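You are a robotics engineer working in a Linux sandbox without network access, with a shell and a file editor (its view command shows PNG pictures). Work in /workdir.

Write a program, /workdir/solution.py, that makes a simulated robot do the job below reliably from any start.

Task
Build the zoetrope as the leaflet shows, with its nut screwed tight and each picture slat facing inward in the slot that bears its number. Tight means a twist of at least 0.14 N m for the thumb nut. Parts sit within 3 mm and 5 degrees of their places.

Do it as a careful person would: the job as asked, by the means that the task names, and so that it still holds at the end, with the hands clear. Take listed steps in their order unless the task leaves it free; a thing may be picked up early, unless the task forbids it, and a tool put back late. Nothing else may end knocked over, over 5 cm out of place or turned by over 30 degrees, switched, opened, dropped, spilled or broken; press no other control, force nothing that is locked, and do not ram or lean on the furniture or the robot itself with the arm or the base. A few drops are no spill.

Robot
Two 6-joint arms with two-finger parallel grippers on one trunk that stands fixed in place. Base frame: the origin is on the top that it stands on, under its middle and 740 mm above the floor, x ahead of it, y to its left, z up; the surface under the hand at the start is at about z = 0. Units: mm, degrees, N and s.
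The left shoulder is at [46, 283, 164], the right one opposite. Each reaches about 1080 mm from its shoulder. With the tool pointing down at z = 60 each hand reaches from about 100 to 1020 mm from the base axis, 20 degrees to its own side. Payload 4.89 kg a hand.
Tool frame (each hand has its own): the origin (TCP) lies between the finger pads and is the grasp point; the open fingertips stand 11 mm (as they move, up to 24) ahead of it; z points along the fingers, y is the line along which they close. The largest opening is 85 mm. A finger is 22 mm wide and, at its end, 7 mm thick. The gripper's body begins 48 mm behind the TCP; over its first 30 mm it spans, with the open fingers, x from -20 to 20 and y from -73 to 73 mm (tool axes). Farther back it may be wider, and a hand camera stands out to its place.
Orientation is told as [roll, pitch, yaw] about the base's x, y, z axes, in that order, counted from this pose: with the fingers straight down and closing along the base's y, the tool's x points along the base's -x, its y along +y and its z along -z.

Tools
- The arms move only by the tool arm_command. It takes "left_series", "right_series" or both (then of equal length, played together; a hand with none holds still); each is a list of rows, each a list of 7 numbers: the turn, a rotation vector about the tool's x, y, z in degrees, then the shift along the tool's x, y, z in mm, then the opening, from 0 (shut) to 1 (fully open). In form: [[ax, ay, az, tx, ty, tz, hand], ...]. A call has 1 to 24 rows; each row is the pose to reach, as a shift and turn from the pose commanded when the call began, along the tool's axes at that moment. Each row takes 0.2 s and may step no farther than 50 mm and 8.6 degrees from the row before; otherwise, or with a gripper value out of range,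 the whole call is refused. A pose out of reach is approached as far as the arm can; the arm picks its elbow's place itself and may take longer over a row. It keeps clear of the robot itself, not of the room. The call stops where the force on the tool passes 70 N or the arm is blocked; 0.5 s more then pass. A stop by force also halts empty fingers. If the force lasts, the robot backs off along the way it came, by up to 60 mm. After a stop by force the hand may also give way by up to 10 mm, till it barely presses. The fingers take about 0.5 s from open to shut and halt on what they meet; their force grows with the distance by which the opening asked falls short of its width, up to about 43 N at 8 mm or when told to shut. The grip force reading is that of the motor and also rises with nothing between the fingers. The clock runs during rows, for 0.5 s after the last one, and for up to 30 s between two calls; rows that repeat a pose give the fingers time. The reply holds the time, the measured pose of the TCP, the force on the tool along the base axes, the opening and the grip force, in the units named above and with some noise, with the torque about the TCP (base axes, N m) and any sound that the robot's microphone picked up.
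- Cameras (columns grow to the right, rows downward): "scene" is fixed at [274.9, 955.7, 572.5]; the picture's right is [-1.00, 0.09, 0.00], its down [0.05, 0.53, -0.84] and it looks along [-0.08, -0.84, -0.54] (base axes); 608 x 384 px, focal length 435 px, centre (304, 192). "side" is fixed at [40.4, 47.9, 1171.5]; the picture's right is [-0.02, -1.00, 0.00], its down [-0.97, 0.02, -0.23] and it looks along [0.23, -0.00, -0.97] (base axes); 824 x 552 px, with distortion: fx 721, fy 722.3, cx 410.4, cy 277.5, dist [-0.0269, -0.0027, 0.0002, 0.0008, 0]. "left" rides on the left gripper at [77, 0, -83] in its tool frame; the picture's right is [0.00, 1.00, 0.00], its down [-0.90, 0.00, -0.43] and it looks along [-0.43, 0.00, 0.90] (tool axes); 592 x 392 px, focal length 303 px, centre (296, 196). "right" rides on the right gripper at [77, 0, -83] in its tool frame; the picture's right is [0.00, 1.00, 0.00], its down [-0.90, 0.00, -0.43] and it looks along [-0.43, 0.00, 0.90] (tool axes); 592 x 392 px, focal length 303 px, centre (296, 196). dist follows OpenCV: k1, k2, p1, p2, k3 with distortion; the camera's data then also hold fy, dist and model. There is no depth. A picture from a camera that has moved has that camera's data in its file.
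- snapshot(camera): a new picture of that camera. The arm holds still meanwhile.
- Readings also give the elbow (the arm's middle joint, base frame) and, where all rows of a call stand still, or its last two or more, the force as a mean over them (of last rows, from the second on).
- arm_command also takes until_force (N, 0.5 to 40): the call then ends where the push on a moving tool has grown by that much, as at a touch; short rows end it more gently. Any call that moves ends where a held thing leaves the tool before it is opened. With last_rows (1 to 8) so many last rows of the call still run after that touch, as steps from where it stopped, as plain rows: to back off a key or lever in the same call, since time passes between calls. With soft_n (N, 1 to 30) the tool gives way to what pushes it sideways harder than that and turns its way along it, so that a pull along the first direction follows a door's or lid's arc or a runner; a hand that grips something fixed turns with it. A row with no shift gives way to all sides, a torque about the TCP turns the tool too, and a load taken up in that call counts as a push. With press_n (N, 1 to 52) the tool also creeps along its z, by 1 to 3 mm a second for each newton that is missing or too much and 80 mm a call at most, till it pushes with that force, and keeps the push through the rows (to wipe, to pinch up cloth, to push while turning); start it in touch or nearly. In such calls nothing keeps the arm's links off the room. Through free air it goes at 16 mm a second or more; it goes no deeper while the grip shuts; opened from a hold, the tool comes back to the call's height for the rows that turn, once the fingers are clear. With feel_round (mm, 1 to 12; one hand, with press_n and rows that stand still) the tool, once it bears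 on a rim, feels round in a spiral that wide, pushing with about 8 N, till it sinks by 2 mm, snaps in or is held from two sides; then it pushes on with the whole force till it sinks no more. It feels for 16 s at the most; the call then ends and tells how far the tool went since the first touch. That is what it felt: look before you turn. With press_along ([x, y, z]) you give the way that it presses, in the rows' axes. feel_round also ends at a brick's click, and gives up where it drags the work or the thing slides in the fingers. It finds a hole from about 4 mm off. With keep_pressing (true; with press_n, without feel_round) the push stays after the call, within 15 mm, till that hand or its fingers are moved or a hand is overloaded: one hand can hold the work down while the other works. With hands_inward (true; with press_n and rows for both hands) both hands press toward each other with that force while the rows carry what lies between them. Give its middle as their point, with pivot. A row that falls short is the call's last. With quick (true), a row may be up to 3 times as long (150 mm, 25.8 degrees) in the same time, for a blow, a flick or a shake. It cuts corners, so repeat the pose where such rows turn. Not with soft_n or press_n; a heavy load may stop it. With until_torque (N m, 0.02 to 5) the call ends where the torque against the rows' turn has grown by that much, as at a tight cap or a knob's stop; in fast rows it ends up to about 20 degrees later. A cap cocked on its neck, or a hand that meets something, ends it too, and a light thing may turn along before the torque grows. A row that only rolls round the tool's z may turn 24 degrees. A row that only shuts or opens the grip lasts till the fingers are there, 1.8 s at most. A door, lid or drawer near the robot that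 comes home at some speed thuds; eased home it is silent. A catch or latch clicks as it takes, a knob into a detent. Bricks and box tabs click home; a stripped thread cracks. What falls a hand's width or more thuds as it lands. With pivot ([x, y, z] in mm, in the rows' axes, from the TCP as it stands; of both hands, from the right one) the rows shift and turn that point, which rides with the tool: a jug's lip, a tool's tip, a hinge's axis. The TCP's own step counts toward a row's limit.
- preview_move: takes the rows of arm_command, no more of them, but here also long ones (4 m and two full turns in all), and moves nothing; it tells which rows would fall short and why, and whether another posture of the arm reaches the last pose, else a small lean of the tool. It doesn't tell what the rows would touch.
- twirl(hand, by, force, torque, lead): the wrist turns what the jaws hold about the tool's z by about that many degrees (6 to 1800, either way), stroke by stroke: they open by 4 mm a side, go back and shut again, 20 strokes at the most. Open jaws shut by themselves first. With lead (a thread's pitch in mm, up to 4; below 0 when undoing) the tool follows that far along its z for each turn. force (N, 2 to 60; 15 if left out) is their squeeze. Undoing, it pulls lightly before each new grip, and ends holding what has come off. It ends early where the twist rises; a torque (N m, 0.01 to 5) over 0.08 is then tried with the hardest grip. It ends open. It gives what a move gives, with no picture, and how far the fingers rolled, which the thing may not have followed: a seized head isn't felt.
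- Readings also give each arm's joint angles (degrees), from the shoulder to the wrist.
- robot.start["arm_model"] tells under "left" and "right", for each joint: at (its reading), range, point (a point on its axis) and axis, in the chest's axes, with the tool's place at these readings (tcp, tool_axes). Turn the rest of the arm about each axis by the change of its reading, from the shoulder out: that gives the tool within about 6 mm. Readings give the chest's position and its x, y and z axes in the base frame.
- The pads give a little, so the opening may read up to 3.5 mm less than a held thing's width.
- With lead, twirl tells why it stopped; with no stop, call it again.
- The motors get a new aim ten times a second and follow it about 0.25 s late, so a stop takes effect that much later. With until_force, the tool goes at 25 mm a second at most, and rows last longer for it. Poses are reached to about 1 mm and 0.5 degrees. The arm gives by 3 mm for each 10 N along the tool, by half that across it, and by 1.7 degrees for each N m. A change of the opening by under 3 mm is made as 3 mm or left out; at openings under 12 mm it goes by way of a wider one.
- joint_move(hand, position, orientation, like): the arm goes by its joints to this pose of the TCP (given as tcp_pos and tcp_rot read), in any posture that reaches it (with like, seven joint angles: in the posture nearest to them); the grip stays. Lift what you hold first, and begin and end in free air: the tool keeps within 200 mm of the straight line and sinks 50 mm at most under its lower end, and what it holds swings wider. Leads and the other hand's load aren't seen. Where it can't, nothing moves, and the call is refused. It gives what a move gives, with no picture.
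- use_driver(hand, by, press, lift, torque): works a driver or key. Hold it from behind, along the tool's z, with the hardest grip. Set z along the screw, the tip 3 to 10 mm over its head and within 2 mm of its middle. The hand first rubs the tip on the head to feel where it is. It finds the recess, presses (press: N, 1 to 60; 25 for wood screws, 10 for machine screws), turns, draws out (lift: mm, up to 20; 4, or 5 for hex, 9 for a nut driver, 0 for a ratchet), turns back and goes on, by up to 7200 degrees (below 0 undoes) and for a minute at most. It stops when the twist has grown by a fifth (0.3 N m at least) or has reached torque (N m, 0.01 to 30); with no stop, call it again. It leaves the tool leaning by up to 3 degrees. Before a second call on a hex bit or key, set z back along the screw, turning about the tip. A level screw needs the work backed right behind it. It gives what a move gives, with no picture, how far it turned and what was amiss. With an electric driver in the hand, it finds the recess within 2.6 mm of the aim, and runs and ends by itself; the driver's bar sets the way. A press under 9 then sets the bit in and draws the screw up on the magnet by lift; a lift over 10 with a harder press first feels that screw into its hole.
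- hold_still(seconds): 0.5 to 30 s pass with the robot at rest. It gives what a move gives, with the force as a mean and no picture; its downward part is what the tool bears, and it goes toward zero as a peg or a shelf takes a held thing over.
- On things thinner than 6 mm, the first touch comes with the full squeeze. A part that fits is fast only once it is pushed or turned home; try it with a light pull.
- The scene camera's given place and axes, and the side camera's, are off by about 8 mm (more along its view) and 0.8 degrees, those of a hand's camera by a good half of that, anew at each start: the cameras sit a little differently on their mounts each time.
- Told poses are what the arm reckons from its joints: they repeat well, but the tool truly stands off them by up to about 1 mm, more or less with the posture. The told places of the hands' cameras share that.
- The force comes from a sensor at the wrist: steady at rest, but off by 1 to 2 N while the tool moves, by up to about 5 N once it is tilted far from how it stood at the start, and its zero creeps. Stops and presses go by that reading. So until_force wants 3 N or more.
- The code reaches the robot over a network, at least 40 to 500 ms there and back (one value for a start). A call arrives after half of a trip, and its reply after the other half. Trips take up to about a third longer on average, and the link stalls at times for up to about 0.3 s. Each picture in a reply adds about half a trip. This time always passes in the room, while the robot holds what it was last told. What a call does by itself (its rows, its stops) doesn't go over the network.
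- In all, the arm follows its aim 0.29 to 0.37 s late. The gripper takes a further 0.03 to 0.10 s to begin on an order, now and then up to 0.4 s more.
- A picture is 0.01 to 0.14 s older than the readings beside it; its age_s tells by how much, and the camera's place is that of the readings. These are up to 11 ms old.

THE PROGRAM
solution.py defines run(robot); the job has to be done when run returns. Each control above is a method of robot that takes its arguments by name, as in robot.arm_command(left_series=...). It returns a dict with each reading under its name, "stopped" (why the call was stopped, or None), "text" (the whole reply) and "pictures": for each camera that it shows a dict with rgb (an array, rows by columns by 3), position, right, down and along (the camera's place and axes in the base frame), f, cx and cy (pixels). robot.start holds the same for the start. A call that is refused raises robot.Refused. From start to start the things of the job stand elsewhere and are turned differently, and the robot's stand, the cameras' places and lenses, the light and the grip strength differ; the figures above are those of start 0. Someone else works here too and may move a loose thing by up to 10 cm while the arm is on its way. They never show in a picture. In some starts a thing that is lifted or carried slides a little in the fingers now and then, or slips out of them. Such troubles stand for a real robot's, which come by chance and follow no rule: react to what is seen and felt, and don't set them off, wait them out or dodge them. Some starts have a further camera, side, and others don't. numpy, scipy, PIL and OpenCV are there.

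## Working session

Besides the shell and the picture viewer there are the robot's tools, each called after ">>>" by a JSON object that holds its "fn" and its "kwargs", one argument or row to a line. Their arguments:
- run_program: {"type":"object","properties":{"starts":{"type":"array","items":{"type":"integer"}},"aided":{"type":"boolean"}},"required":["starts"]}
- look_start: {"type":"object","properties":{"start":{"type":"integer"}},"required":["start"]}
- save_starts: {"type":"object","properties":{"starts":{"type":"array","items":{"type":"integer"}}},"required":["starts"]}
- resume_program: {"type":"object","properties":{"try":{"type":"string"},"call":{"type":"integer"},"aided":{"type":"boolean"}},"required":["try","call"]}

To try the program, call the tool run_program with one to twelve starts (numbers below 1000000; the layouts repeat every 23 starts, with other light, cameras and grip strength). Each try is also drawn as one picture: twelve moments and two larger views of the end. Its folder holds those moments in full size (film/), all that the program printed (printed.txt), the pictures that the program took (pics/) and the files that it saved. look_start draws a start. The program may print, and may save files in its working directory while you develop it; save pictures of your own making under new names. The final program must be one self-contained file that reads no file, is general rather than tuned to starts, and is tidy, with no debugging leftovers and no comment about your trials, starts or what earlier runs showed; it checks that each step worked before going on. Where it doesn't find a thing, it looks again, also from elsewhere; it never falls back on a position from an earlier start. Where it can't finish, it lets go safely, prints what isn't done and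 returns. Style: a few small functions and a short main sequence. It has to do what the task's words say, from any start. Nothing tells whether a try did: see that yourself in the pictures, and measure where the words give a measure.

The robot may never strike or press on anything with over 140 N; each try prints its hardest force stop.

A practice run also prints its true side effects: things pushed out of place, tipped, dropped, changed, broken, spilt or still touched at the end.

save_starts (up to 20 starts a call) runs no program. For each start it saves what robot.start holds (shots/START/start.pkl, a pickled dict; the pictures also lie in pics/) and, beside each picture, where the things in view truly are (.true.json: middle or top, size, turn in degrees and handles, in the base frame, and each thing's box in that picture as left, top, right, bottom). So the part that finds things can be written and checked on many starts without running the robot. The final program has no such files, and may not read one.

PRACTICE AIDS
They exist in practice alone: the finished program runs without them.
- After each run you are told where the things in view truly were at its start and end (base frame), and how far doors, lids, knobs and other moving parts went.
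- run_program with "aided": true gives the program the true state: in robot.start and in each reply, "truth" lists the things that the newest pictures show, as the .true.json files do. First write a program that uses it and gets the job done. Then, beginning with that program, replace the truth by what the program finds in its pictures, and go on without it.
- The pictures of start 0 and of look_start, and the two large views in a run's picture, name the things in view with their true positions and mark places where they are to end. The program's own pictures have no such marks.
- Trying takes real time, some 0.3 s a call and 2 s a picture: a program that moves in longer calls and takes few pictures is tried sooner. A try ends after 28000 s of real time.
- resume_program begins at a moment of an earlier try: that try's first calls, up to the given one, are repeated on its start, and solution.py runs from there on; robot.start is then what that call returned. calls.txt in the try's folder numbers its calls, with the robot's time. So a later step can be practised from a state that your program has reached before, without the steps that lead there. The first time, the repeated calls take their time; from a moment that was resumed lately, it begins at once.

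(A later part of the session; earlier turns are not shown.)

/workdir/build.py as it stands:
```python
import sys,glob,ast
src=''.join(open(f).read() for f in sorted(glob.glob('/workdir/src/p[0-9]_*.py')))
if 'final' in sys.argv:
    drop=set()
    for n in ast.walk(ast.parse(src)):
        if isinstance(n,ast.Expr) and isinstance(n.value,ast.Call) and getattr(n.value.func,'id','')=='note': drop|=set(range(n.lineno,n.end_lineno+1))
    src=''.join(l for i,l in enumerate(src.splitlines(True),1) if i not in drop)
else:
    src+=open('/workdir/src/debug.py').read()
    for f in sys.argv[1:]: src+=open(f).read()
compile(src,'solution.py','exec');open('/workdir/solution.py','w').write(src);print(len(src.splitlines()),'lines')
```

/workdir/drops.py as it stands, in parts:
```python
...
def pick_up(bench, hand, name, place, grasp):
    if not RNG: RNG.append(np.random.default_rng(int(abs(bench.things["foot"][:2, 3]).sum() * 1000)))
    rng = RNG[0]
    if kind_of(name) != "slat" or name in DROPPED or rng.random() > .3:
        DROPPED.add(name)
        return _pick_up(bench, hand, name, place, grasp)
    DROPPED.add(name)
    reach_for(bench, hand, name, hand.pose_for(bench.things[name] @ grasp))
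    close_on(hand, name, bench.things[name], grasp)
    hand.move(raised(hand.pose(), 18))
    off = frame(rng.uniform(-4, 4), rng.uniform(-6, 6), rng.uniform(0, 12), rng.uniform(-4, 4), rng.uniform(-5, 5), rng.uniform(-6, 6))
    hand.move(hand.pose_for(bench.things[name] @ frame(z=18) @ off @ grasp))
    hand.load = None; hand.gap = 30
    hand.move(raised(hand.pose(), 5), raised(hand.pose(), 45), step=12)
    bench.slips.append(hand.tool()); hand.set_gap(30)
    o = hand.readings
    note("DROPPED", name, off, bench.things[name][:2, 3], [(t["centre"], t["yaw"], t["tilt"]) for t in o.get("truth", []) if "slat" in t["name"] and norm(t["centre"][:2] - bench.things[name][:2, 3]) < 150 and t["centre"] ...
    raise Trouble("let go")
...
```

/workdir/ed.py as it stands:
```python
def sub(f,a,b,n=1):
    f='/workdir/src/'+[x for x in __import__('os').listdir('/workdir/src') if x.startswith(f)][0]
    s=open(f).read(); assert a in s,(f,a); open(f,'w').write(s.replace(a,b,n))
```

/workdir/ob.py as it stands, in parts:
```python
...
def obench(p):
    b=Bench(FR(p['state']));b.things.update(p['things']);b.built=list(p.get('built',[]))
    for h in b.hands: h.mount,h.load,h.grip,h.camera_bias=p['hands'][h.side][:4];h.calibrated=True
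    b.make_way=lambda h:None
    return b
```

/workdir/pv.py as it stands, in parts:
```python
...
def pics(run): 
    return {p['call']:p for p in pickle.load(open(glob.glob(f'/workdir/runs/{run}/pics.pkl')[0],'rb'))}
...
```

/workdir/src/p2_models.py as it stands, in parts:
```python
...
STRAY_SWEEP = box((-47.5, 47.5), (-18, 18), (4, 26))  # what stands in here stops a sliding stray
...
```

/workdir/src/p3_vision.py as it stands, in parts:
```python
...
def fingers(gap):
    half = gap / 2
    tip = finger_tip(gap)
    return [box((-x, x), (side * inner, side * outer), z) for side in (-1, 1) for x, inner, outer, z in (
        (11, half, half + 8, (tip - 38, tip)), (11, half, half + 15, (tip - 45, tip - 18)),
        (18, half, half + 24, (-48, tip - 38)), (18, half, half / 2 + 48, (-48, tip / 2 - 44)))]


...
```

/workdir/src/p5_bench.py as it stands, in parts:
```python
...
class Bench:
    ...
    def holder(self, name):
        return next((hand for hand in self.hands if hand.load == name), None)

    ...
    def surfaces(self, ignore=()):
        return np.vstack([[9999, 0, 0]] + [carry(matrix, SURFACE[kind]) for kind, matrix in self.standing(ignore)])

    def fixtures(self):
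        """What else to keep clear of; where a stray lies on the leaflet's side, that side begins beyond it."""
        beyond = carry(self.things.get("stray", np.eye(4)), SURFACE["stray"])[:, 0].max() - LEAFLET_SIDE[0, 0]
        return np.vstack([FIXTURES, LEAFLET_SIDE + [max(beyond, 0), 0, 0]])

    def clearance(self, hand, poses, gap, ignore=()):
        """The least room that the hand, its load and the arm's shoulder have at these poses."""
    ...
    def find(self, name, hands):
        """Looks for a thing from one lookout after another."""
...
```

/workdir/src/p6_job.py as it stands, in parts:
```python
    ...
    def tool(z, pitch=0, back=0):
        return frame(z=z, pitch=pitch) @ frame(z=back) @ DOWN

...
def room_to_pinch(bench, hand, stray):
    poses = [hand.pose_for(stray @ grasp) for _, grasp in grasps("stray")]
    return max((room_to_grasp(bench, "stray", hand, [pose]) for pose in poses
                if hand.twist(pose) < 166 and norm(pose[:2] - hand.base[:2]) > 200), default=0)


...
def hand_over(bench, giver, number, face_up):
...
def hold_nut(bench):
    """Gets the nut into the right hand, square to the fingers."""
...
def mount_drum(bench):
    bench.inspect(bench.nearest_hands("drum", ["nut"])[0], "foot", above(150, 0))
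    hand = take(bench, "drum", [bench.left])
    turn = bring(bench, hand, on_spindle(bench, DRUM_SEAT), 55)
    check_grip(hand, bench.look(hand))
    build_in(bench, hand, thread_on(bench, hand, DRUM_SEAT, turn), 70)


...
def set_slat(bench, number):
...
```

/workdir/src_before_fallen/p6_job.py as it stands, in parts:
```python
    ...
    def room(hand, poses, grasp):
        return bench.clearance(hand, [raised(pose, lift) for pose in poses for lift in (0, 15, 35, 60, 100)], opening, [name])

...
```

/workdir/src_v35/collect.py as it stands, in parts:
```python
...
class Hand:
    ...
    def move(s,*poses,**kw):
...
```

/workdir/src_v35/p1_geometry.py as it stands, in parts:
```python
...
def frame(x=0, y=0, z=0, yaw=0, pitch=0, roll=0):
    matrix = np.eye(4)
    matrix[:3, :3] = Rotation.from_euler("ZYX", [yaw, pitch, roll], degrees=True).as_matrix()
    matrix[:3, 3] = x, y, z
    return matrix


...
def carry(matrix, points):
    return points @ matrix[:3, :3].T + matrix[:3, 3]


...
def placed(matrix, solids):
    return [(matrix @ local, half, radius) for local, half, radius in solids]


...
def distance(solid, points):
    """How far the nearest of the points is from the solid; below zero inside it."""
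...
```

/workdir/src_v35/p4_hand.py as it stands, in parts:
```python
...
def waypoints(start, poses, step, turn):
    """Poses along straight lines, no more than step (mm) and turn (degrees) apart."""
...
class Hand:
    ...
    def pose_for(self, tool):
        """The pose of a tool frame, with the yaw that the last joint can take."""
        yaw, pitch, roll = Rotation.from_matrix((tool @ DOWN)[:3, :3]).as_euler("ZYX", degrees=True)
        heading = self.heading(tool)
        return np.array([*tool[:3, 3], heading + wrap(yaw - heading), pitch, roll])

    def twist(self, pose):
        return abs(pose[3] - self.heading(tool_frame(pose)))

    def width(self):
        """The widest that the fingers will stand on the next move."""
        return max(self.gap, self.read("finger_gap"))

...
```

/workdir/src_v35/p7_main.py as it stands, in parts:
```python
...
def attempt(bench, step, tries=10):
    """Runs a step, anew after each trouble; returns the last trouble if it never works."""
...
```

```bash
cd /workdir && for s in 144 145; do echo == $s; grep -n -E "STEP|TROUBLE|spot nut|chose take the nut|closed nut|put it down|measure nut|reply" runs/043_start$s/log.txt | cut -c1-190 | head -40; done; ls runs/043_start144
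```

```text
== 144
1:0 #0 STEP finding the parts
10:9 #10 spot nut left <[124.0 -27.9 0.00 0.00 0.00 0.00]> 1.00
39:64 #54 STEP the collar
61:89 #79 STEP taking the nut before the drum overhangs it
62:94 #81 chose take the nut right [128.1 -29.0 27.0 165.0 -15.0 0.00] cost 78.1 room 3.48
64:101 #85 measure nut right <[123.5 -16.2 0.00 0.00 0.00 0.00]> support 0.66 moved 11.7
65:101 #86 chose take the nut right [127.7 -17.3 27.0 165.0 -15.0 0.00] cost 61.0 room 9.14
67:103 #89 measure nut right <[123.9 -16.2 0.00 0.00 0.00 0.00]> support 0.47 moved 0.40
70:108 #93 closed nut 29.3 31.8 [-0.30 -0.10 1.10]
72:110 #95 reply arm_command [stopped in row 2 (right hand): the held thing left the tool; the commanded pose is now the measured one]
73:110 #97 TROUBLE the nut slipped out of the fingers [0 0]
75:112 #99 chose take the nut right [128.1 -17.4 27.0 165.0 -15.0 0.00] cost 60.1 room 9.44
77:114 #102 measure nut right <[95.5 -9.19 0.00 0.00 0.00 0.00]> support 0.56 moved 29.3
79:116 #105 measure nut right <[96.4 -9.62 0.00 0.00 0.00 0.00]> support 0.47 moved 1.00
81:116 #106 chose take the nut right [105.0 -9.62 27.0 180.0 -30.0 0.00] cost 113.4 room 7.06
83:120 #109 measure nut right <[96.1 -10.3 0.00 0.00 0.00 0.00]> support 0.66 moved 0.70
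86:126 #113 closed nut 29.3 32.0 [-0.40 0.50 1.90]
126:128 #134 chose put it down right [411.4 400.0 27.4 0.00 -30.0 0.00] cost 72.4 room 6.62
128:145 #140 chose take the nut right [420.0 400.0 24.5 15.0 0.00 0.00] cost 2.88 room 12.5
137:145 #146 TROUBLE there is no way to get a view [0 0]
139:148 #148 chose take the nut right [420.0 400.0 24.5 15.0 0.00 0.00] cost 2.88 room 12.5
148:148 #154 TROUBLE there is no way to get a view [0 0]
150:151 #156 chose take the nut right [420.0 400.0 24.5 15.0 0.00 0.00] cost 2.88 room 12.5
159:151 #162 TROUBLE there is no way to get a view [0 0]
161:154 #164 chose take the nut right [420.0 400.0 24.5 15.0 0.00 0.00] cost 2.88 room 12.5
170:154 #170 TROUBLE there is no way to get a view [0 0]
182:157 #177 chose take the nut right [420.0 400.0 24.5 45.0 0.00 0.00] cost 24.4 room 4.15
191:157 #183 TROUBLE there is no way to get a view [0 0]
202:157 #189 chose take the nut right [420.0 400.0 24.5 45.0 0.00 0.00] cost 24.4 room 4.15
211:157 #195 TROUBLE there is no way to get a view [0 0]
222:157 #201 chose take the nut right [420.0 400.0 24.5 45.0 0.00 0.00] cost 24.4 room 4.15
231:157 #207 TROUBLE there is no way to get a view [0 0]
242:157 #213 chose take the nut right [420.0 400.0 24.5 45.0 0.00 0.00] cost 24.4 room 4.15
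251:157 #219 TROUBLE there is no way to get a view [0 0]
262:157 #225 chose take the nut right [420.0 400.0 24.5 45.0 0.00 0.00] cost 24.4 room 4.15
271:157 #231 TROUBLE there is no way to get a view [0 0]
272:164 #234 TROUBLE the right arm fell short of its aim [0 0]
273:165 #237 TROUBLE the right arm fell short of its aim [0 0]
274:166 #240 TROUBLE the right arm fell short of its aim [0 0]
275:167 #243 TROUBLE the right arm fell short of its aim [0 0]
== 145
1:0 #0 STEP finding the parts
10:10 #10 spot nut left <[176.0 36.6 0.00 0.00 0.00 0.00]> 1.00
39:63 #54 STEP the collar
58:87 #75 STEP taking the nut before the drum overhangs it
59:90 #77 chose take the nut right [176.0 36.6 24.5 60.0 0.00 0.00] cost 0.01 room 12.3
61:94 #80 measure nut right <[180.4 42.0 0.00 0.00 0.00 0.00]> support 0.56 moved 6.98
64:100 #84 closed nut 0.00 24.4 [0.70 0.10 0.10]
65:102 #87 TROUBLE the fingers missed the nut [0 0]
67:104 #89 chose take the nut right [180.4 42.0 24.5 60.0 0.00 0.00] cost 0.00 room 19.2
69:106 #92 measure nut right <[165.4 30.0 0.00 0.00 0.00 0.00]> support 0.00 moved 19.2
71:110 #95 spot nut right <[268.0 64.3 0.00 0.00 0.00 0.00]> 1.00
73:114 #98 measure nut right <[267.6 62.9 0.00 0.00 0.00 0.00]> support 0.75 moved 1.45
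74:114 #99 chose take the nut right [267.6 62.9 24.5 45.0 0.00 0.00] cost 0.52 room 13.3
76:116 #102 measure nut right <[267.8 62.5 0.00 0.00 0.00 0.00]> support 0.72 moved 0.50
79:121 #106 closed nut 28.8 31.4 [0.40 -1.10 -0.30]
82:122 #109 STEP the drum
83:123 #110 reply arm_command [heard: thud stopped in row 5 (right hand): the held thing left the tool; the commanded pose is now the measured one]
84:123 #112 TROUBLE the nut slipped out of the fingers [0 0]
104:150 #135 STEP starting the nut
105:150 #137 TROUBLE there is no way to take the nut [0 0]
107:154 #140 TROUBLE there is no way to take the nut [0 0]
109:159 #143 TROUBLE there is no way to take the nut [0 0]
110:159 #145 TROUBLE there is no way to take the nut [0 0]
111:159 #147 TROUBLE there is no way to take the nut [0 0]
112:159 #149 TROUBLE there is no way to take the nut [0 0]
113:159 #151 TROUBLE there is no way to take the nut [0 0]
114:159 #153 TROUBLE there is no way to take the nut [0 0]
115:159 #155 TROUBLE there is no way to take the nut [0 0]
116:159 #157 TROUBLE there is no way to take the nut [0 0]
calls.txt
film
film.png
log.txt
pics
pics.pkl
printed.txt
solution.py
```

```bash
cd /workdir && for s in 138 139; do echo == $s; grep -n -E "DROPPED|TROUBLE|found stray|hand the slat|unreach|preview" runs/043_start$s/log.txt | cut -c1-230 | tail -32 | head -22; done
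```

```text
== 138
155:447 #201 TROUBLE slat 11 is not in its rack [0 0]
159:454 #208 found stray <[175.0 -92.4 78.3 0.51 -8.49 93.7]> tipped 0.32 TRUE [[[101.0 -165.0 2.00] -88.0 90]]
169:472 #217 found stray <[100.6 -164.7 -1.60 1.64 -1.16 1.41]> False 1.00 TRUE [[[101.0 -165.0 2.00] -88.0 90]]
178:491 #228 chose hand the slat over right [340.0 -218.6 192.2 90.0 -45.0 0.00] cost 0 room 68.8
182:512 #236 chose hand the slat over right [340.0 -217.5 193.3 -90.0 45.0 0.00] cost 0 room 68.8
198:574 #268 DROPPED 12 <[-3.99 -0.36 2.26 -1.80 -2.76 1.04]> [360.2 280.6] [[[303.0 282.0 21.0] -91.0 90]]
199:574 #270 TROUBLE let go [0 0]
204:580 #277 TROUBLE slat 12 is not in its rack [0 0]
208:587 #284 found stray <[366.0 251.1 74.3 -0.79 -4.29 87.8]> tipped 0.43 TRUE [[[303.0 282.0 21.0] -91.0 90]]
218:606 #293 found stray <[302.7 281.9 18.2 -1.17 -1.04 -2.12]> False 0.98 TRUE [[[303.0 282.0 21.0] -91.0 90]]
227:623 #302 unreachable left [[348.5 224.6 192.5 -120.0 -45.0 0.00]]
228:623 #302 unreachable left [[352.1 271.9 192.5 -135.0 -45.0 0.00]]
229:623 #303 chose hand the slat over left [352.1 221.9 192.5 -135.0 -45.0 0.00] cost 65 room 25.0
232:645 #312 chose hand the slat over left [348.7 225.0 192.1 60.0 45.0 0.00] cost 54.4 room 10.5
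239:666 #324 TROUBLE there is no clear way for the left hand [0 0]
243:669 #327 TROUBLE there is no clear way for the left hand [0 0]
246:669 #329 TROUBLE there is no clear way for the left hand [0 0]
249:669 #331 TROUBLE there is no clear way for the left hand [0 0]
252:669 #333 TROUBLE there is no clear way for the left hand [0 0]
255:669 #335 TROUBLE there is no clear way for the left hand [0 0]
258:669 #337 TROUBLE there is no clear way for the left hand [0 0]
261:669 #339 TROUBLE there is no clear way for the left hand [0 0]
== 139
248:552 #260 unreachable right [[337.3 -194.0 204.8 -7.20 -6.86 45.3] [377.3 59.5 156.8 90.2 -10.00 0.00]]
249:552 #261 preview right hand would fall short: row 6 (row 6: the arm would meet the other arm; short by 93.0 mm and 37.0 degrees; no clear posture reaches the last pose from here; it does with the tool turned by [0.0, 
250:552 #261 unreachable right [[339.9 -194.1 205.0 -180.1 -0.21 -44.9] [377.3 62.1 157.0 -89.8 0.00 0.00]]
251:552 #262 preview right hand would fall short: row 4 (row 4: the arm would meet the other arm; short by 100.0 mm and 39.0 degrees; no clear posture reaches the last pose from here; it does with the tool turned by [0.0,
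252:552 #262 unreachable right [[342.5 -194.0 204.8 6.99 7.28 45.4] [377.3 64.8 156.8 90.2 10.0 -0.00]]
253:552 #263 preview right hand would fall short: row 6 (row 6: the arm would meet the other arm; short by 97.0 mm and 38.0 degrees; no clear posture reaches the last pose from here; it does with the tool turned by [0.0, 
254:552 #263 unreachable right [[342.5 -194.0 204.8 -173.0 -7.28 -45.4] [377.3 64.8 156.8 -89.8 -10.00 0.00]]
255:552 #264 preview right hand would fall short: row 4 (row 4: the arm would meet the other arm; short by 79.0 mm and 30.0 degrees; no clear posture reaches the last pose from here; it does with the tool turned by [0.0, 
256:552 #264 unreachable right [[345.0 -193.5 204.3 14.3 14.2 46.7] [377.3 67.3 156.1 90.2 20.0 0.00]]
257:552 #265 preview right hand would fall short: row 5 (row 5: the arm would meet the other arm; short by 85.0 mm and 33.0 degrees; no clear posture reaches the last pose from here; it does with the tool turned by [0.0, 
258:552 #265 unreachable right [[347.4 -192.7 203.5 22.1 20.9 49.1] [377.3 69.6 155.0 90.2 30.0 -0.00]]
261:552 #267 TROUBLE there is no way to take the slat [0 0]
263:555 #268 unreachable left [[220.1 520.0 24.1 0.00 0.00 0.00]]
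276:578 #283 found stray <[396.6 279.8 12.1 -0.39 15.2 -0.90]> True 1.11 TRUE [[[397.0 280.0 15.0] -90.0 106]]
285:596 #293 chose hand the slat over left [350.7 252.6 189.6 -135.0 -45.0 0.00] cost 65 room 13.5
291:618 #305 TROUBLE there is no clear way for the left hand [0 0]
295:620 #308 TROUBLE there is no clear way for the left hand [0 0]
298:620 #310 TROUBLE there is no clear way for the left hand [0 0]
301:620 #312 TROUBLE there is no clear way for the left hand [0 0]
304:620 #314 TROUBLE there is no clear way for the left hand [0 0]
307:620 #316 TROUBLE there is no clear way for the left hand [0 0]
310:620 #318 TROUBLE there is no clear way for the left hand [0 0]
```

```bash
cd /workdir && cat pv.py && sed -n 55,90p runs/043_start145/log.txt | cut -c1-200; python3 pv.py 043_start145 80 92 111 112
```

```text
from off import *
class PH:
    def __init__(s,side,p):
        s.side=side;s.mount,s.load,s.grip,s.camera_bias=p['hands'][side][:4];s.state=p['state'];s.calibrated=True;s.sign=1 if side=='left' else -1
    def read(s,k): return s.state[s.side+'_'+k]
    def tool(s):
        r,p,y=s.read('tcp_rot');return tool_frame([*s.read('tcp_pos'),y,p,r])
def pics(run): 
    return {p['call']:p for p in pickle.load(open(glob.glob(f'/workdir/runs/{run}/pics.pkl')[0],'rb'))}
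def pview(p,screens=()):
    pic=dict(p['pic'],rgb=cv2.imdecode(p['pic']['rgb'],1));v=View(PH(p['side'],p),pic,screens);v.rgb=pic['rgb'];v.p=p;v.things=p['things']
    v.truth={t['name'].split()[-1]:t for t in p.get('truth') or []};return v
if __name__=='__main__':
    P=pics(sys.argv[1]);cs=[int(c) for c in sys.argv[2:]] or list(P)
    ims=[]
    for c in cs:
        im=draw(pview(P[c]),[],1);cv2.putText(im,str(c),(5,20),0,.7,(0,255,255),2);ims.append(im)
    sheet(ims,min(len(ims),2 if len(ims)<5 else 3))
84 #72 feel left [0.00 0.00 3.30 0.00 0.00 0.00] [0.00 0.40 0.80] stopped in row 1 (left hand): the force on the tool changed by as much as was asked; the commanded pose now lies on the row's line, as
84 #73 truth-in-hand collar [-0.32 -0.29 -0.30] tilt 0 0.00 at [335.4 131.0 74.3] gap 34.9
84 #73 measure foot left <[336.4 130.3 0.00 0.00 0.00 0.00]> support 0.64 moved 0.18
87 #75 STEP taking the nut before the drum overhangs it
90 #77 chose take the nut right [176.0 36.6 24.5 60.0 0.00 0.00] cost 0.01 room 12.3
90 #78 chose get a view right [176.0 36.6 114.5 60.0 0.00 0.00] cost 0 room 29.6
94 #80 measure nut right <[180.4 42.0 0.00 0.00 0.00 0.00]> support 0.56 moved 6.98
98 #83 feel right [0.38 0.33 0.00 -0.10 -0.10 0.10] [0.70 0.10 0.10] None
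98 #83 before closing [180.8 42.3 24.5 59.9 -0.10 0.10] [0.70 0.10 0.10]
100 #84 closed nut 0.00 24.4 [0.70 0.10 0.10]
102 #87 TROUBLE the fingers missed the nut [0 0]
104 #88 feel right [-0.20 -0.20 0.30 0.00 0.00 0.00] [0.50 0.00 0.20] None
104 #89 chose take the nut right [180.4 42.0 24.5 60.0 0.00 0.00] cost 0.00 room 19.2
104 #90 chose get a view right [180.4 42.0 114.5 60.0 0.00 0.00] cost 0 room 44.1
106 #92 measure nut right <[165.4 30.0 0.00 0.00 0.00 0.00]> support 0.00 moved 19.2
106 #93 chose get a view right [420.0 -170.0 380.0 -0.00 25.0 0.00] cost 0 room 158.5
110 #95 spot nut right <[268.0 64.3 0.00 0.00 0.00 0.00]> 1.00
110 #96 chose get a view right [268.0 64.3 114.5 60.0 0.00 0.00] cost 0 room 63.1
114 #98 measure nut right <[267.6 62.9 0.00 0.00 0.00 0.00]> support 0.75 moved 1.45
114 #99 chose take the nut right [267.6 62.9 24.5 45.0 0.00 0.00] cost 0.52 room 13.3
114 #100 chose get a view right [267.6 62.9 114.5 45.0 0.00 0.00] cost 0 room 60.5
116 #102 measure nut right <[267.8 62.5 0.00 0.00 0.00 0.00]> support 0.72 moved 0.50
119 #105 feel right [-0.35 -0.28 0.40 0.40 0.20 -0.30] [0.50 -0.50 -0.40] None
119 #105 before closing [267.5 62.2 24.9 45.4 0.20 -0.30] [0.50 -0.50 -0.40]
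121 #106 closed nut 28.8 31.4 [0.40 -1.10 -0.30]
121 #107 pic closed
122 #109 pic lifted
122 #109 STEP the drum
123 #110 reply arm_command [heard: thud stopped in row 5 (right hand): the held thing left the tool; the commanded pose is now the measured one]
123 #112 TROUBLE the nut slipped out of the fingers [0 0]
127 #114 chose get a view left [336.4 130.3 150.0 0.00 0.00 0.00] cost 0 room 36.5
130 #116 measure foot left <[336.7 130.1 0.00 0.00 0.00 0.00]> support 0.90 moved 0.41
130 #116 unreachable left [[257.1 465.6 33.0 120.0 35.0 0.00]]
130 #117 chose take the drum left [265.8 460.6 33.0 0.00 35.0 0.00] cost 4.52 room 12.0
130 #118 chose get a view left [265.8 460.6 123.0 -0.00 35.0 0.00] cost 0.14 room 12.0
134 #120 measure drum left <[260.4 461.9 0.00 0.03 0.00 0.00]> support 0.92 moved 1.35
```

View /workdir/v/a.png

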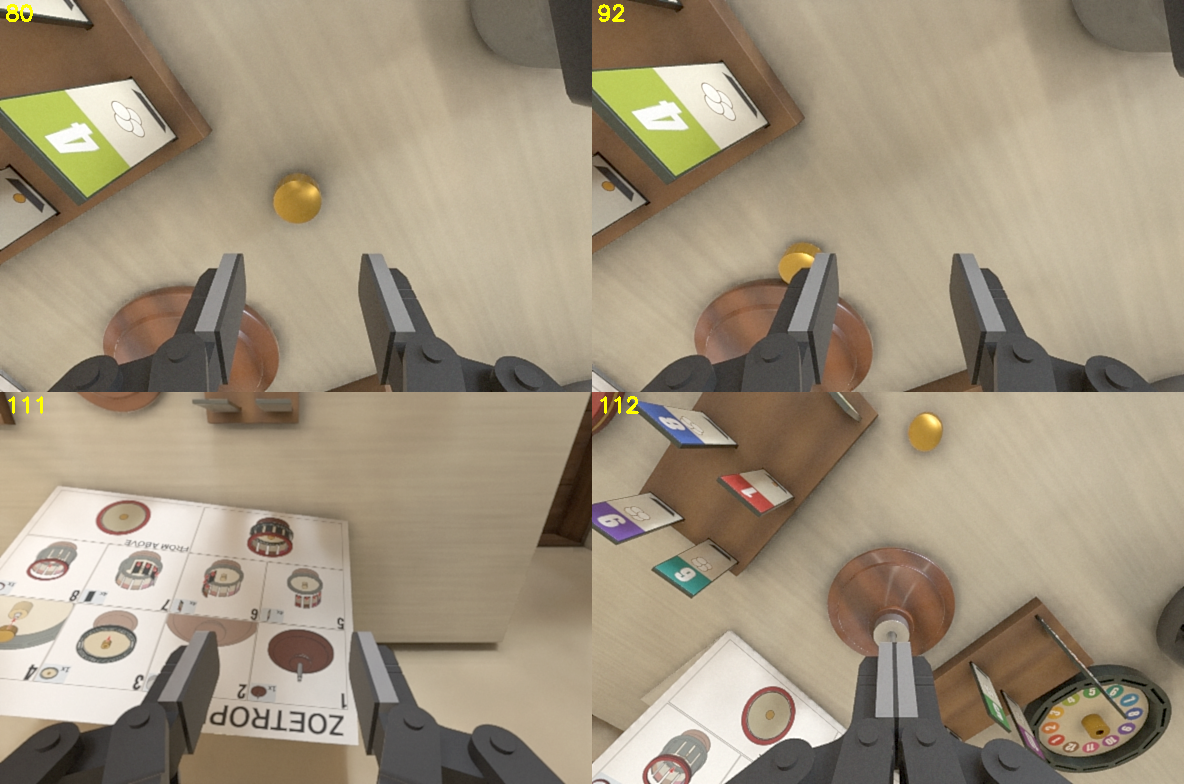

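```bash
cd /workdir && sed -n 215,247p runs/043_start139/log.txt | cut -c1-200; sed -n 285,291p runs/043_start139/log.txt | cut -c1-200; cat sta.py; cat ob.py
```

```text
483 #236 stray 50 False <[476.7 293.6 48.7 -171.5 48.6 9.78]> 0.05
483 #236 stray 50 False <[379.6 279.1 41.6 101.3 59.1 18.4]> 0.32
483 #236 stray 50 True <[360.1 177.2 51.6 95.0 51.4 6.90]> 0.36
483 #236 stray -50 True <[329.7 147.9 52.3 53.4 -55.0 4.63]> 0.34
483 #236 stray -50 True <[325.3 182.1 43.7 45.4 42.6 16.0]> 0.24
483 #236 stray -50 False <[354.2 291.0 17.2 174.8 -22.6 7.28]> 0.30
483 #236 stray -50 False <[413.2 287.8 47.2 -3.22 -42.7 8.03]> 0.21
483 #236 stray -50 False <[379.5 269.7 37.1 -81.8 -52.1 6.49]> 0.26
483 #236 stray -50 False <[425.6 269.8 66.6 12.7 -39.2 -3.00]> 0.13
483 #236 found stray <[421.5 285.9 3.94 -0.47 15.7 -3.35]> True 0.59 TRUE [[[431.0 286.0 2.00] -92.0 90]]
483 #237 chose get a view left [360.6 280.2 230.0 -112.4 0.00 0.00] cost 0 room 50.2
520 #241 chose get a view left [360.6 280.2 230.0 -2.42 0.00 0.00] cost 0 room 50.2
524 #244 chose get a view left [360.6 280.2 230.0 107.6 0.00 0.00] cost 0 room 50.2
528 #246 stray 0 False <[376.1 260.8 16.2 82.3 20.5 4.18]> 0.28
528 #246 stray 0 True <[432.2 286.3 -0.31 -1.71 -0.75 -1.70]> 1.07
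528 #246 stray 0 False <[376.4 251.8 11.8 -90.1 6.05 -11.5]> 0.25
528 #246 stray 0 True <[421.7 285.6 4.93 0.04 14.9 -2.76]> 0.59
528 #246 stray 0 False <[376.4 251.8 11.7 -90.0 6.26 -11.6]> 0.25
528 #246 stray 0 True <[432.2 286.3 -0.29 -1.72 -0.69 -1.64]> 1.07
528 #246 found stray <[432.2 286.3 -0.31 -1.71 -0.75 -1.70]> True 1.07 TRUE [[[431.0 286.0 2.00] -92.0 90]]
528 #247 chose take the stray left [432.0 286.3 18.5 -1.71 -0.75 -0.00] cost 0.05 room 36.8
542 #250 feel left [0.34 -0.15 3.25 0.21 -0.05 0.00] [-0.20 0.40 1.80] stopped in row 3 (left hand): the force on the tool changed by as much as was asked; the commanded pose now lies on the row's lin
542 #251 before closing [432.0 286.1 23.7 -1.50 -0.80 0.00] [-0.40 0.50 0.00]
544 #252 closed stray 35.8 21.6 [-0.60 -0.10 0.40]
544 #253 truth-in-hand stray [1.16 -0.03 -0.33] tilt 90 0.80 at [432.0 286.0 23.8] gap 35.8
544 #253 pic closed
545 #255 truth-in-hand stray [1.35 -0.53 -0.43] tilt 90 0.80 at [432.2 286.5 78.7] gap 35.8
545 #255 pic lifted
545 #255 unreachable left [[352.0 253.8 192.1 -135.0 -45.0 0.00]]
545 #256 chose hand the slat over left [340.0 -151.2 192.1 -90.0 -45.0 -0.00] cost 100 room 42.1
552 #259 preview right hand would fall short: row 4 (row 4: the arm would meet the other arm; short by 94.0 mm and 36.0 degrees; no clear posture reaches the last pose from here; it does with the tool
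552 #259 unreachable right [[339.9 -194.1 205.0 -0.11 0.21 44.9] [377.3 62.1 157.0 90.2 0.00 0.00]]
552 #260 preview right hand would fall short: row 4 (row 4: the arm would meet the other arm; short by 83.0 mm and 32.0 degrees; no clear posture reaches the last pose from here; it does with the tool
596 #293 chose hand the slat over left [350.7 252.6 189.6 -135.0 -45.0 0.00] cost 65 room 13.5
604 #296 chose take the slat right [322.3 223.9 204.4 134.9 0.00 -44.7] cost 5.01 room 12.0
614 #300 feel right [-0.22 -0.72 -0.72 0.00 0.10 -0.10] [1.90 -1.20 -1.80] None
615 #301 closed 12 3.80 23.4 [3.00 0.10 0.10]
618 #304 truth-in-hand 12 [-0.27 -0.22 1.03] tilt 45 44.8 at [322.1 223.3 203.6] gap 3.80
618 #305 truth-in-hand 12 [-0.27 -0.22 1.03] tilt 45 44.8 at [322.1 223.3 203.6] gap 3.80
618 #305 TROUBLE there is no clear way for the left hand [0 0]
from ob import *
G['note']=lambda *a:print(*[np.round(x,1) if isinstance(x,np.ndarray) else x for x in a])
for run,c,n in (('035_start116',332,12),('035_start117',416,2),('035_start118',245,10),('035_start119',201,10),('035_start126',285,12)):
    P=pics(run);b=obench(P[c]);b.missing=n;g=b.left;g.gap=27
    class Stop(Exception):pass
    def go(hand,pose):
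        r=hand.pose_for(tool_frame(pose));hand.pose=lambda:r
        if hand is b.right and norm(pose[:3]-hand.rest[:3])>1: print('taker',pose.round(0),b.clearance(hand,[pose],20));raise Stop
    b.go=go
    try: offer(b,g,n,True)
    except Stop: pass
# offline bench from a saved snapshot
from pv import *
G=load_src('p1','p2','p3','p4','p5','p6');G['note']=lambda *a:None
globals().update({k:v for k,v in G.items() if not k.startswith('__')})
class FR:
    def __init__(s,st): s.start=dict(st,pictures={h:dict(position=np.zeros(3)) for h in('left','right')})
    def preview_move(s,**k): return dict(text='every row is in reach')
def obench(p):
    b=Bench(FR(p['state']));b.things.update(p['things']);b.built=list(p.get('built',[]))
    for h in b.hands: h.mount,h.load,h.grip,h.camera_bias=p['hands'][h.side][:4];h.calibrated=True
    b.make_way=lambda h:None
    return b
```

```bash
cd /workdir && for s in 141 146 140 142 147; do echo == $s; n=$(grep -n DROPPED runs/043_start$s/log.txt | tail -1 | cut -d: -f1); tail -n +$n runs/043_start$s/log.txt | grep -E "DROPPED|TROUBLE|found stray|chose (lift|free|put|take)|closed|dragged" | cut -c1-200 | head -11; done
```

```text
== 141
618 #347 DROPPED 12 <[1.32 2.15 3.03 2.63 4.14 1.00]> [410.3 330.1] [[[442.0 381.0 2.00] 12.0 90]]
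618 #349 TROUBLE let go [0 0]
621 #351 chose take the slat left [410.3 330.1 92.0 90.2 0.00 0.00] cost 5.70 room 12.0
625 #356 TROUBLE slat 12 is not in its rack [0 0]
631 #363 found stray <[422.6 298.1 63.2 -0.74 -2.20 87.6]> tipped 0.58 TRUE [[[442.0 381.0 2.00] 12.0 90]]
631 #364 chose lift the slat left [422.8 313.6 77.6 -90.7 0.00 0.00] cost 19.2 room 10.9
646 #368 closed 12 0.00 31.6 [-0.30 0.60 0.50]
648 #371 TROUBLE the fingers missed the slat [0 0]
656 #378 found stray <[438.8 381.8 1.40 21.3 9.33 -78.1]> tipped 0.59 TRUE [[[442.0 381.0 2.00] 12.0 90]]
656 #380 TROUBLE there is no way to lift the slat [0 0]
669 #387 found stray <[422.6 298.0 63.7 -0.55 -2.70 88.2]> tipped 0.60 TRUE [[[442.0 381.0 2.00] 12.0 90]]
== 146
787 #356 DROPPED 7 <[3.71 -1.40 10.5 -0.74 -1.54 5.12]> [219.0 330.1] [[[155.0 310.0 2.00] -65.0 90]]
787 #358 TROUBLE let go [0 0]
791 #362 chose take the slat left [219.0 327.5 91.8 -90.0 10.0 0.00] cost 15.8 room 15.3
797 #368 TROUBLE slat 7 is not in its rack [0 0]
802 #377 TROUBLE there is no way to get a view [0 0]
808 #386 TROUBLE there is no way to get a view [0 0]
808 #394 TROUBLE there is no way to get a view [0 0]
808 #402 TROUBLE there is no way to get a view [0 0]
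808 #410 TROUBLE there is no way to get a view [0 0]
808 #418 TROUBLE there is no way to get a view [0 0]
808 #426 TROUBLE there is no way to get a view [0 0]
== 140
655 #347 DROPPED 6 <[-1.26 -5.47 10.6 3.37 -2.09 -4.96]> [409.7 -45.9] [[[355.0 -54.0 21.0] -87.0 90]]
655 #349 TROUBLE let go [0 0]
658 #351 chose take the slat right [409.7 -45.9 92.0 90.1 0.00 0.00] cost 12.0 room 9.29
662 #356 TROUBLE slat 6 is not in its rack [0 0]
668 #363 found stray <[397.4 81.1 35.7 3.79 -8.44 -76.1]> tipped 0.31 TRUE [[[355.0 -54.0 21.0] -87.0 90]]
686 #372 found stray <[355.1 -54.3 17.9 -176.6 0.43 1.65]> False 0.95 TRUE [[[355.0 -54.0 21.0] -87.0 90]]
686 #374 TROUBLE there is no way to free the slat [0 0]
712 #384 found stray <[355.2 -54.2 17.7 -176.8 -0.98 0.42]> False 0.94 TRUE [[[355.0 -54.0 21.0] -87.0 90]]
712 #386 TROUBLE there is no way to free the slat [0 0]
741 #396 found stray <[355.1 -54.0 17.9 -176.8 -0.71 0.09]> False 0.94 TRUE [[[355.0 -54.0 21.0] -87.0 90]]
741 #398 TROUBLE there is no way to free the slat [0 0]
== 142
1203 #528 DROPPED 6 <[3.66 0.33 10.5 3.15 -0.06 -2.94]> [410.3 -45.9] [[[418.0 -102.0 37.0] 92.0 90]]
1203 #530 TROUBLE let go [0 0]
1207 #532 chose take the slat right [410.3 -45.9 92.0 90.0 0.00 0.00] cost 3.93 room 12.0
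1212 #537 TROUBLE slat 6 is not in its rack [0 0]
1222 #544 found stray <[421.5 -105.8 29.9 3.93 1.80 90.8]> tipped 0.59 TRUE [[[418.0 -102.0 37.0] 92.0 90]]
1222 #546 TROUBLE there is no way to lift the slat [0 0]
1241 #553 found stray <[421.3 -105.7 30.2 3.90 1.79 90.0]> tipped 0.60 TRUE [[[418.0 -102.0 37.0] 92.0 90]]
1241 #555 TROUBLE there is no way to lift the slat [0 0]
1259 #562 found stray <[421.7 -105.9 29.4 3.86 1.34 89.9]> tipped 0.61 TRUE [[[418.0 -102.0 37.0] 92.0 90]]
1259 #564 TROUBLE there is no way to lift the slat [0 0]
1278 #571 found stray <[421.0 -105.3 31.1 4.16 1.35 90.2]> tipped 0.60 TRUE [[[418.0 -102.0 37.0] 92.0 90]]
== 147
434 #192 DROPPED 11 <[2.02 -3.09 8.49 -0.02 3.61 5.31]> [169.3 -159.8] [[[173.0 -123.0 53.0] -90.0 56]]
434 #194 TROUBLE let go [0 0]
436 #196 chose take the slat right [169.3 -159.8 92.0 90.0 0.00 0.00] cost 3.40 room 12.0
440 #201 TROUBLE slat 11 is not in its rack [0 0]
446 #208 found stray <[178.0 -128.9 48.7 -15.9 -4.11 -41.5]> tipped 0.41 TRUE [[[173.0 -123.0 53.0] -90.0 56]]
464 #217 found stray <[25.5 -28.6 45.2 140.3 48.2 8.21]> False 0.45 TRUE [[[173.0 -123.0 53.0] -90.0 56]]
508 #227 found stray <[38.4 -34.8 63.0 123.3 52.5 -15.8]> False 0.49 TRUE [[[173.0 -123.0 53.0] -90.0 56]]
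551 #237 found stray <[187.7 -137.6 57.8 -94.6 34.2 -5.94]> False 0.32 TRUE [[[173.0 -123.0 53.0] -90.0 56]]
591 #247 found stray <[285.6 -408.5 51.1 -98.4 52.0 -13.1]> False 0.51 TRUE [[[173.0 -123.0 53.0] -90.0 56]]
591 #249 TROUBLE slat 11 is nowhere to be seen [0 0]
591 #250 chose take the slat right [169.3 -159.8 92.0 90.0 0.00 0.00] cost 3.40 room 12.0
```

```bash
cd /workdir && export OMP_NUM_THREADS=1 && cat > /tmp/a.py <<'E'
import sys; sys.path.insert(0,'/workdir')
from ob import *
P=pics('043_start140');p=P[374];b=obench(p);b.missing=6
print({k:np.round(v[:3,3]) for k,v in b.things.items()})
h=b.right;s=b.things['stray']
print('pinch',room_to_pinch(b,h,s))
things=np.vstack([b.surfaces(["stray"]), b.fixtures()])
for reach,turn in product((30,60,90),range(0,360,30)):
    shift=reach*frame(yaw=turn)[:3,0]
    rooms=[distance(placed(frame(*shift*k/6)@s,[STRAY_SWEEP])[0],things) for k in range(7)]
    print(reach,turn,np.round(rooms[0],1),np.round(min(rooms),1),round(room_to_pinch(b,h,frame(*shift)@s),1))
E
python3 /tmp/a.py; python3 pv.py 043_start140 367 372
```

```text
{'right rack': array([315., -78.,   0.]), 'hoop': array([ 235., -274.,    0.]), 7: array([220., 331.,   5.]), 8: array([ 315., -110.,    5.]), 9: array([ 410., -110.,    5.]), 10: array([380., 192.,  70.]), 11: array([418., 169.,  70.]), 12: array([440., 131.,  70.]), 'left rack': array([315., 299.,   0.]), 'drum': array([357., 109.,  64.]), 'foot': array([357., 109.,  -0.]), 'collar': array([357., 109.,  50.]), 'nut': array([357., 109.,  97.]), 1: array([440.,  86.,  70.]), 2: array([418.,  48.,  70.]), 3: array([380.,  25.,  70.]), 4: array([335.,  25.,  70.]), 5: array([296.,  48.,  70.]), 6: array([410., -46.,   5.]), 'stray': array([355., -54.,  18.])}
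pinch 0.24732348071476906
30 0 1.6 1.6 1.4
30 30 1.6 1.6 -1.7
30 60 1.6 1.6 -8.0
30 90 1.6 1.6 -9.7
30 120 1.6 1.6 -1.0
30 150 1.6 1.6 4.2
30 180 1.6 1.6 -0.4
30 210 1.6 1.6 4.7
30 240 1.6 -7.7 7.6
30 270 1.6 -7.6 5.9
30 300 1.6 -4.2 7.4
30 330 1.6 1.6 6.5
60 0 1.6 1.6 2.5
60 30 1.6 1.6 -2.7
60 60 1.6 1.6 -11.4
60 90 1.6 1.6 -10.7
60 120 1.6 1.6 -7.2
60 150 1.6 1.6 6.9
60 180 1.6 1.6 5.9
60 210 1.6 -8.0 4.6
60 240 1.6 -7.8 4.7
60 270 1.6 -7.6 5.3
60 300 1.6 -8.2 4.9
60 330 1.6 -7.9 3.0
90 0 1.6 -4.1 7.8
90 30 1.6 -4.2 -4.1
90 60 1.6 1.6 -13.6
90 90 1.6 1.6 -20.7
90 120 1.6 1.6 -10.2
90 150 1.6 1.6 8.3
90 180 1.6 1.6 5.4
90 210 1.6 -8.2 7.1
90 240 1.6 -8.0 9.8
90 270 1.6 -7.6 6.9
90 300 1.6 -8.2 8.5
90 330 1.6 -7.9 6.2Traceback (most recent call last):
  File "/workdir/pv.py", line 17, in <module>
    im=draw(pview(P[c]),[],1);cv2.putText(im,str(c),(5,20),0,.7,(0,255,255),2);ims.append(im)
                  ~^^^
KeyError: 367
```

View /workdir/start0/pics/000_side.png

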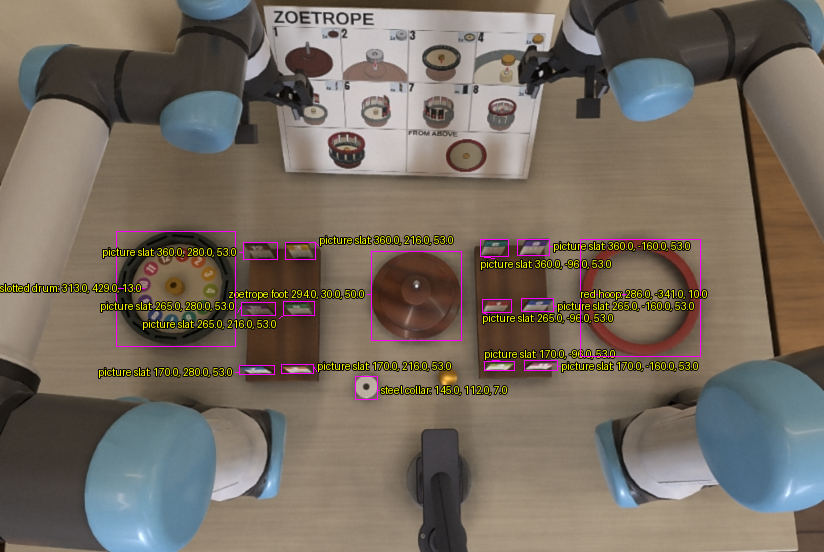

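```bash
cd /workdir && cp -r src src_v43 && cat > /tmp/e.py <<'E'
import sys; sys.path.insert(0,'/workdir')
from ed import sub
sub('p4','Both hands share the newest readings, and a list of where loads slipped.','Both hands share the newest readings, and where each load slipped.')
sub('p4','self.slips.append(self.tool())','self.slips[name] = self.tool()')
sub('p5','readings, self.slips = dict(robot.start), []','readings, self.slips = dict(robot.start), {}')
sub('p5','''            room = self.clearance(hand, [ends[0]] + waypoints(ends[0], ends[1:], 20, 15), hand.width())
''','''            room = self.clearance(hand, waypoints(ends[0], ends, 20, 15), hand.width())
''')
sub('p5','''        if best[0] > 3:
''','''        if best[0] > 3 or best[0] > self.clearance(hand, best[1][:1], hand.width()) - 1:  # or no tighter than where it begins
''')
sub('p6','''    """Viewpoints over a thing: about that yaw first, then others."""
    return lambda thing: [np.r_[carry(frame(*thing[:2, 3], height, yaw + turn), np.array([0, aside, 0])), yaw + turn, 0, 0]
                          for turn in (0, 25, -25, 60, -60, 120, -120)]
''','''    """Viewpoints over a thing: about that yaw first, then others, then ones nearer to the table's middle."""
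    def viewpoint(place, turn):
        return np.r_[carry(frame(*place, height, yaw + turn), np.array([0, aside, 0])), yaw + turn, 0, 0]

    return lambda thing: [viewpoint((1 - pull) * thing[:2, 3] + pull * TABLE_MIDDLE, turn)
                          for pull in (0, .25) for turn in (0, 25, -25, 60, -60, 120, -120)]
''')
sub('p6','''def above(height''','''TABLE_MIDDLE = np.array([330, 85])


def above(height''')
sub('p6','''    options = [(np.hypot(x - 300, y - wanted) / 10, hand, [hand.pose_for(place @ inv(hand.grip))], place)
               for x in range(160, 430, 20) for y in range(-460, 620, 20) for place in [frame(x, y, 0, yaw) @ lie]]
''','''    options = [(np.hypot(x - 300, y) / 10 + abs(turn) / 15, hand, [hand.pose_for(place @ inv(hand.grip))], place)
               for x, y, turn in product(range(160, 430, 20), range(-300, 301, 20), (0, 90, -90, 180))
               for place in [frame(x, wanted + y, 0, yaw + turn) @ lie]]
''')
sub('p6','return tipped if support > .57 else None','return tipped if support > .63 else None')
sub('p6','''    places = [*bench.slips[-1:], bench.things.pop("stray", bench.things[number]), rack, frame(0, 170 * np.sign(rack[1, 3])) @ rack]
''','''    places = [bench.slips[name] for name in ("stray", number) if name in bench.slips]
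    places += [bench.things.pop("stray", bench.things[number]), rack, frame(0, 170 * np.sign(rack[1, 3])) @ rack]
''')
sub('p6','''    """The shifts by which the stray can slide to where there is room to pinch it."""''','''    """The shifts by which the stray can slide to where there is room to pinch it, each with that room."""''')
sub('p6','''        if min(rooms) > min(rooms[0], 2) - 1 and room_to_pinch(bench, hand, frame(*shift) @ stray) > 7:
            yield shift
''','''        if min(rooms) > min(rooms[0], 2) - 1:
            yield shift, room_to_pinch(bench, hand, frame(*shift) @ stray)
''')
sub('p6','''    options = [(norm(shift) / 3 + start[4] / 2 + hand.twist(start) / 15, hand, [start, start + [*shift, 0, 0, 0]])
               for shift in ways_out(bench, hand) for start in starts]
''','''    options = [(norm(shift) / 3 + 10 * max(0, 8 - room) + start[4] / 2 + hand.twist(start) / 15, hand,
                [start, start + [*shift, 0, 0, 0]]) for shift, room in ways_out(bench, hand) if room > 5 for start in starts]
''')
sub('p6','''    options = [(turn + cost, giver, [giver.pose_for(stray @ inv(giver.grip))])
               for cost, aside in ((0, 230), (20, 180), (100, -230)) for turn in (0, 15, 30, 45) for stray in [frame(
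                   340, bench.things["drum"][1, 3] + aside * giver.sign, 85 + 2 * lean, -(90 + turn) * giver.sign, lean - 90)]]
''','''    x, y = bench.things["drum"][:2, 3]
    stations = (0, 340, y + 230 * giver.sign), (20, 340, y + 180 * giver.sign), (50, x - 160, y)
    options = [(turn + cost, giver, [giver.pose_for(stray @ inv(giver.grip))]) for cost, *place in stations for turn in (0, 15, 30, 45)
               for stray in [frame(*place, 85 + 2 * lean, -(90 + turn) * giver.sign, lean - 90)]]
''')
sub('p6','''    giver.move(giver.pose_for(giver.tool() @ frame(z=-60)))
''','''    taker.move(taker.pose_for(taker.tool() @ frame(z=-110)))
''')
sub('p6','''    """Gets the nut into the right hand, square to the fingers."""
    for _ in range(3):
''','''    """Gets the nut into the right hand, square to the fingers."""
    if bench.slips.pop("nut", None) is not None:
        bench.find("nut", [bench.right, bench.left])
    for _ in range(3):
''')
sub('p6','''def mount_drum(bench):
''','''def mount_drum(bench):
    if not bench.holder("drum"):  # once mounted, the drum may overhang the nut
        hold_nut(bench)
''')
sub('p7','''("the collar", mount_collar),
         ("taking the nut before the drum overhangs it", hold_nut), ("the drum", mount_drum),
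''','''("the collar", mount_collar), ("the drum", mount_drum),
''')
E
python3 /tmp/e.py && sed -i 's/bench.slips.append(hand.tool())/bench.slips[name] = hand.tool()/' drops.py && cat resume.py exp.py
```

```text
# python3 resume.py RUN SNAPSHOT_CALL experiment.py : solution.py that restores the bench as it was at that snapshot
import sys,pickle,glob,base64,subprocess
P={p['call']:p for p in pickle.load(open(glob.glob(f'/workdir/runs/{sys.argv[1]}/pics.pkl')[0],'rb'))}
p=P[int(sys.argv[2])]
st=dict(things={k:v.tolist() for k,v in p['things'].items()},built=p['built'],call=p['call'],
        hands={s:[x.tolist() if hasattr(x,'tolist') else x for x in h] for s,h in p['hands'].items()})
open('/tmp/res.py','w').write('''
STATE = %r
def restore(robot):
    o = robot.hold_still(seconds=.5)
    robot.start = dict(o, pictures={s: dict(position=np.zeros(3)) for s in ("left", "right")})
    b = Bench(robot); b.things.update({k: np.array(v) for k, v in STATE["things"].items()}); b.built = STATE["built"]
    for h in b.hands:
        m, h.load, g, bias = STATE["hands"][h.side][:4]
        h.mount, h.grip, h.calibrated = np.array(m), None if g is None else np.array(g), True
        h.gap = 0 if h.load else h.read("finger_gap")
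    return b
def _run(robot): experiment(restore(robot), robot)
''' % st)
subprocess.run(['python3','build.py','/tmp/res.py',sys.argv[3]])

def experiment(bench, robot):
    number = next(n for n in (10, 11, 12, 1, 2, 3, 4, 5, 6, 7, 8, 9) if n not in bench.built)
    bench.missing = number
    print(attempt(bench, partial(set_slat, number=number), 4))
```

```bash
cd /workdir && export OMP_NUM_THREADS=1 && cat > exp3.py <<'E'

def experiment(bench, robot):
    number = next(n for n in (10, 11, 12, 1, 2, 3, 4, 5, 6, 7, 8, 9) if n not in bench.built)
    bench.missing = number
    bench.left.gap = 27
    def go_on(bench):
        if bench.holder("stray") and not TRIED:
            TRIED.append(1); hand_over(bench, bench.holder("stray"), number, True)
        set_slat(bench, number)
    print(attempt(bench, go_on, 4))
TRIED = []
E
python3 resume.py 043_start139 255 exp3.py
```

```text
1546 lines
```

>>> {"fn": "resume_program", "kwargs": {
  "try": "043_start139",
  "call": 255,
  "aided": true
}}

```text
start 139: the program ran to its end; ended at 590 s after 22 calls; force stops 0; side effects: none; picture: runs/044_start139/film.png
truly, at the start (base frame, mm): zoetrope foot middle [293.0, 63.0, 50.0], turned -102.0 degrees; steel collar middle [106.0, 98.0, 7.0], turned -120.0 degrees; slotted drum middle [257.0, 464.0, 13.0], turned -120.0 degrees; picture slat middle [265.0, -96.0, 53.0], turned -90.0 degrees; picture slat middle [170.0, 216.0, 53.0], turned -90.0 degrees; picture slat middle [360.0, 216.0, 53.0], turned -90.0 degrees; picture slat middle [170.0, -96.0, 53.0], turned -90.0 degrees; picture slat middle [265.0, 216.0, 53.0], turned -90.0 degrees; picture slat middle [360.0, -96.0, 53.0], turned -90.0 degrees; picture slat middle [170.0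, 280.0, 53.0], turned -90.0 degrees; picture slat middle [265.0, -160.0, 53.0], turned -90.0 degrees; picture slat middle [360.0, -160.0, 53.0], turned -90.0 degrees; picture slat middle [265.0, 280.0, 53.0], turned -90.0 degrees; picture slat middle [170.0, -160.0, 53.0], turned -90.0 degrees; picture slat middle [360.0, 280.0, 53.0], turned -90.0 degrees; red hoop middle [266.0, -344.0, 10.0], turned -92.0 degrees
truly, at the end (base frame, mm): zoetrope foot middle [292.0, 62.0, 50.0], turned -101.0 degrees; steel collar middle [292.0, 63.0, 57.0], turned -120.0 degrees; slotted drum middle [292.0, 62.0, 77.0], turned -120.0 degrees; picture slat middle [265.0, -96.0, 53.0], turned -90.0 degrees; picture slat middle [170.0, 216.0, 53.0], turned -90.0 degrees; picture slat middle [360.0, 216.0, 53.0], turned -90.0 degrees; picture slat middle [170.0, -96.0, 53.0], turned -90.0 degrees; picture slat middle [265.0, 216.0, 53.0], turned -90.0 degrees; picture slat middle [360.0, -96.0, 53.0], turned -90.0 degrees; picture slat middle [170.0, 280.0, 53.0], turned -90.0 degrees; picture slat middle [265.0, -160.0, 53.0], turned -90.0 degrees; picture slat middle [360.0, -160.0, 53.0], turned -90.0 degrees; picture slat middle [336.0, 139.0, 117.0], turned -30.0 degrees; picture slat middle [368.0, 107.0, 117.0], turned -60.0 degrees; picture slat middle [378.0, 63.0, 118.0], turned -90.0 degrees; red hoop middle [266.0, -344.0, 10.0], turned -92.0 degrees
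None
```

```bash
cd /workdir && export OMP_NUM_THREADS=1 && grep -E "chose|unreach|closed|TROUBLE" runs/044_start139/log.txt | cut -c1-150; python3 resume.py 043_start146 368 exp.py
```

```text
546 #2 chose hand the slat over left [131.3 78.8 192.1 -90.0 -45.0 -0.00] cost 50 room 72.3
552 #5 chose take the slat right [130.5 35.9 204.8 180.0 0.14 -45.0] cost 8.74 room 12.0
565 #10 closed 12 3.80 23.2 [1.00 -1.40 -2.00]
1540 lines
```

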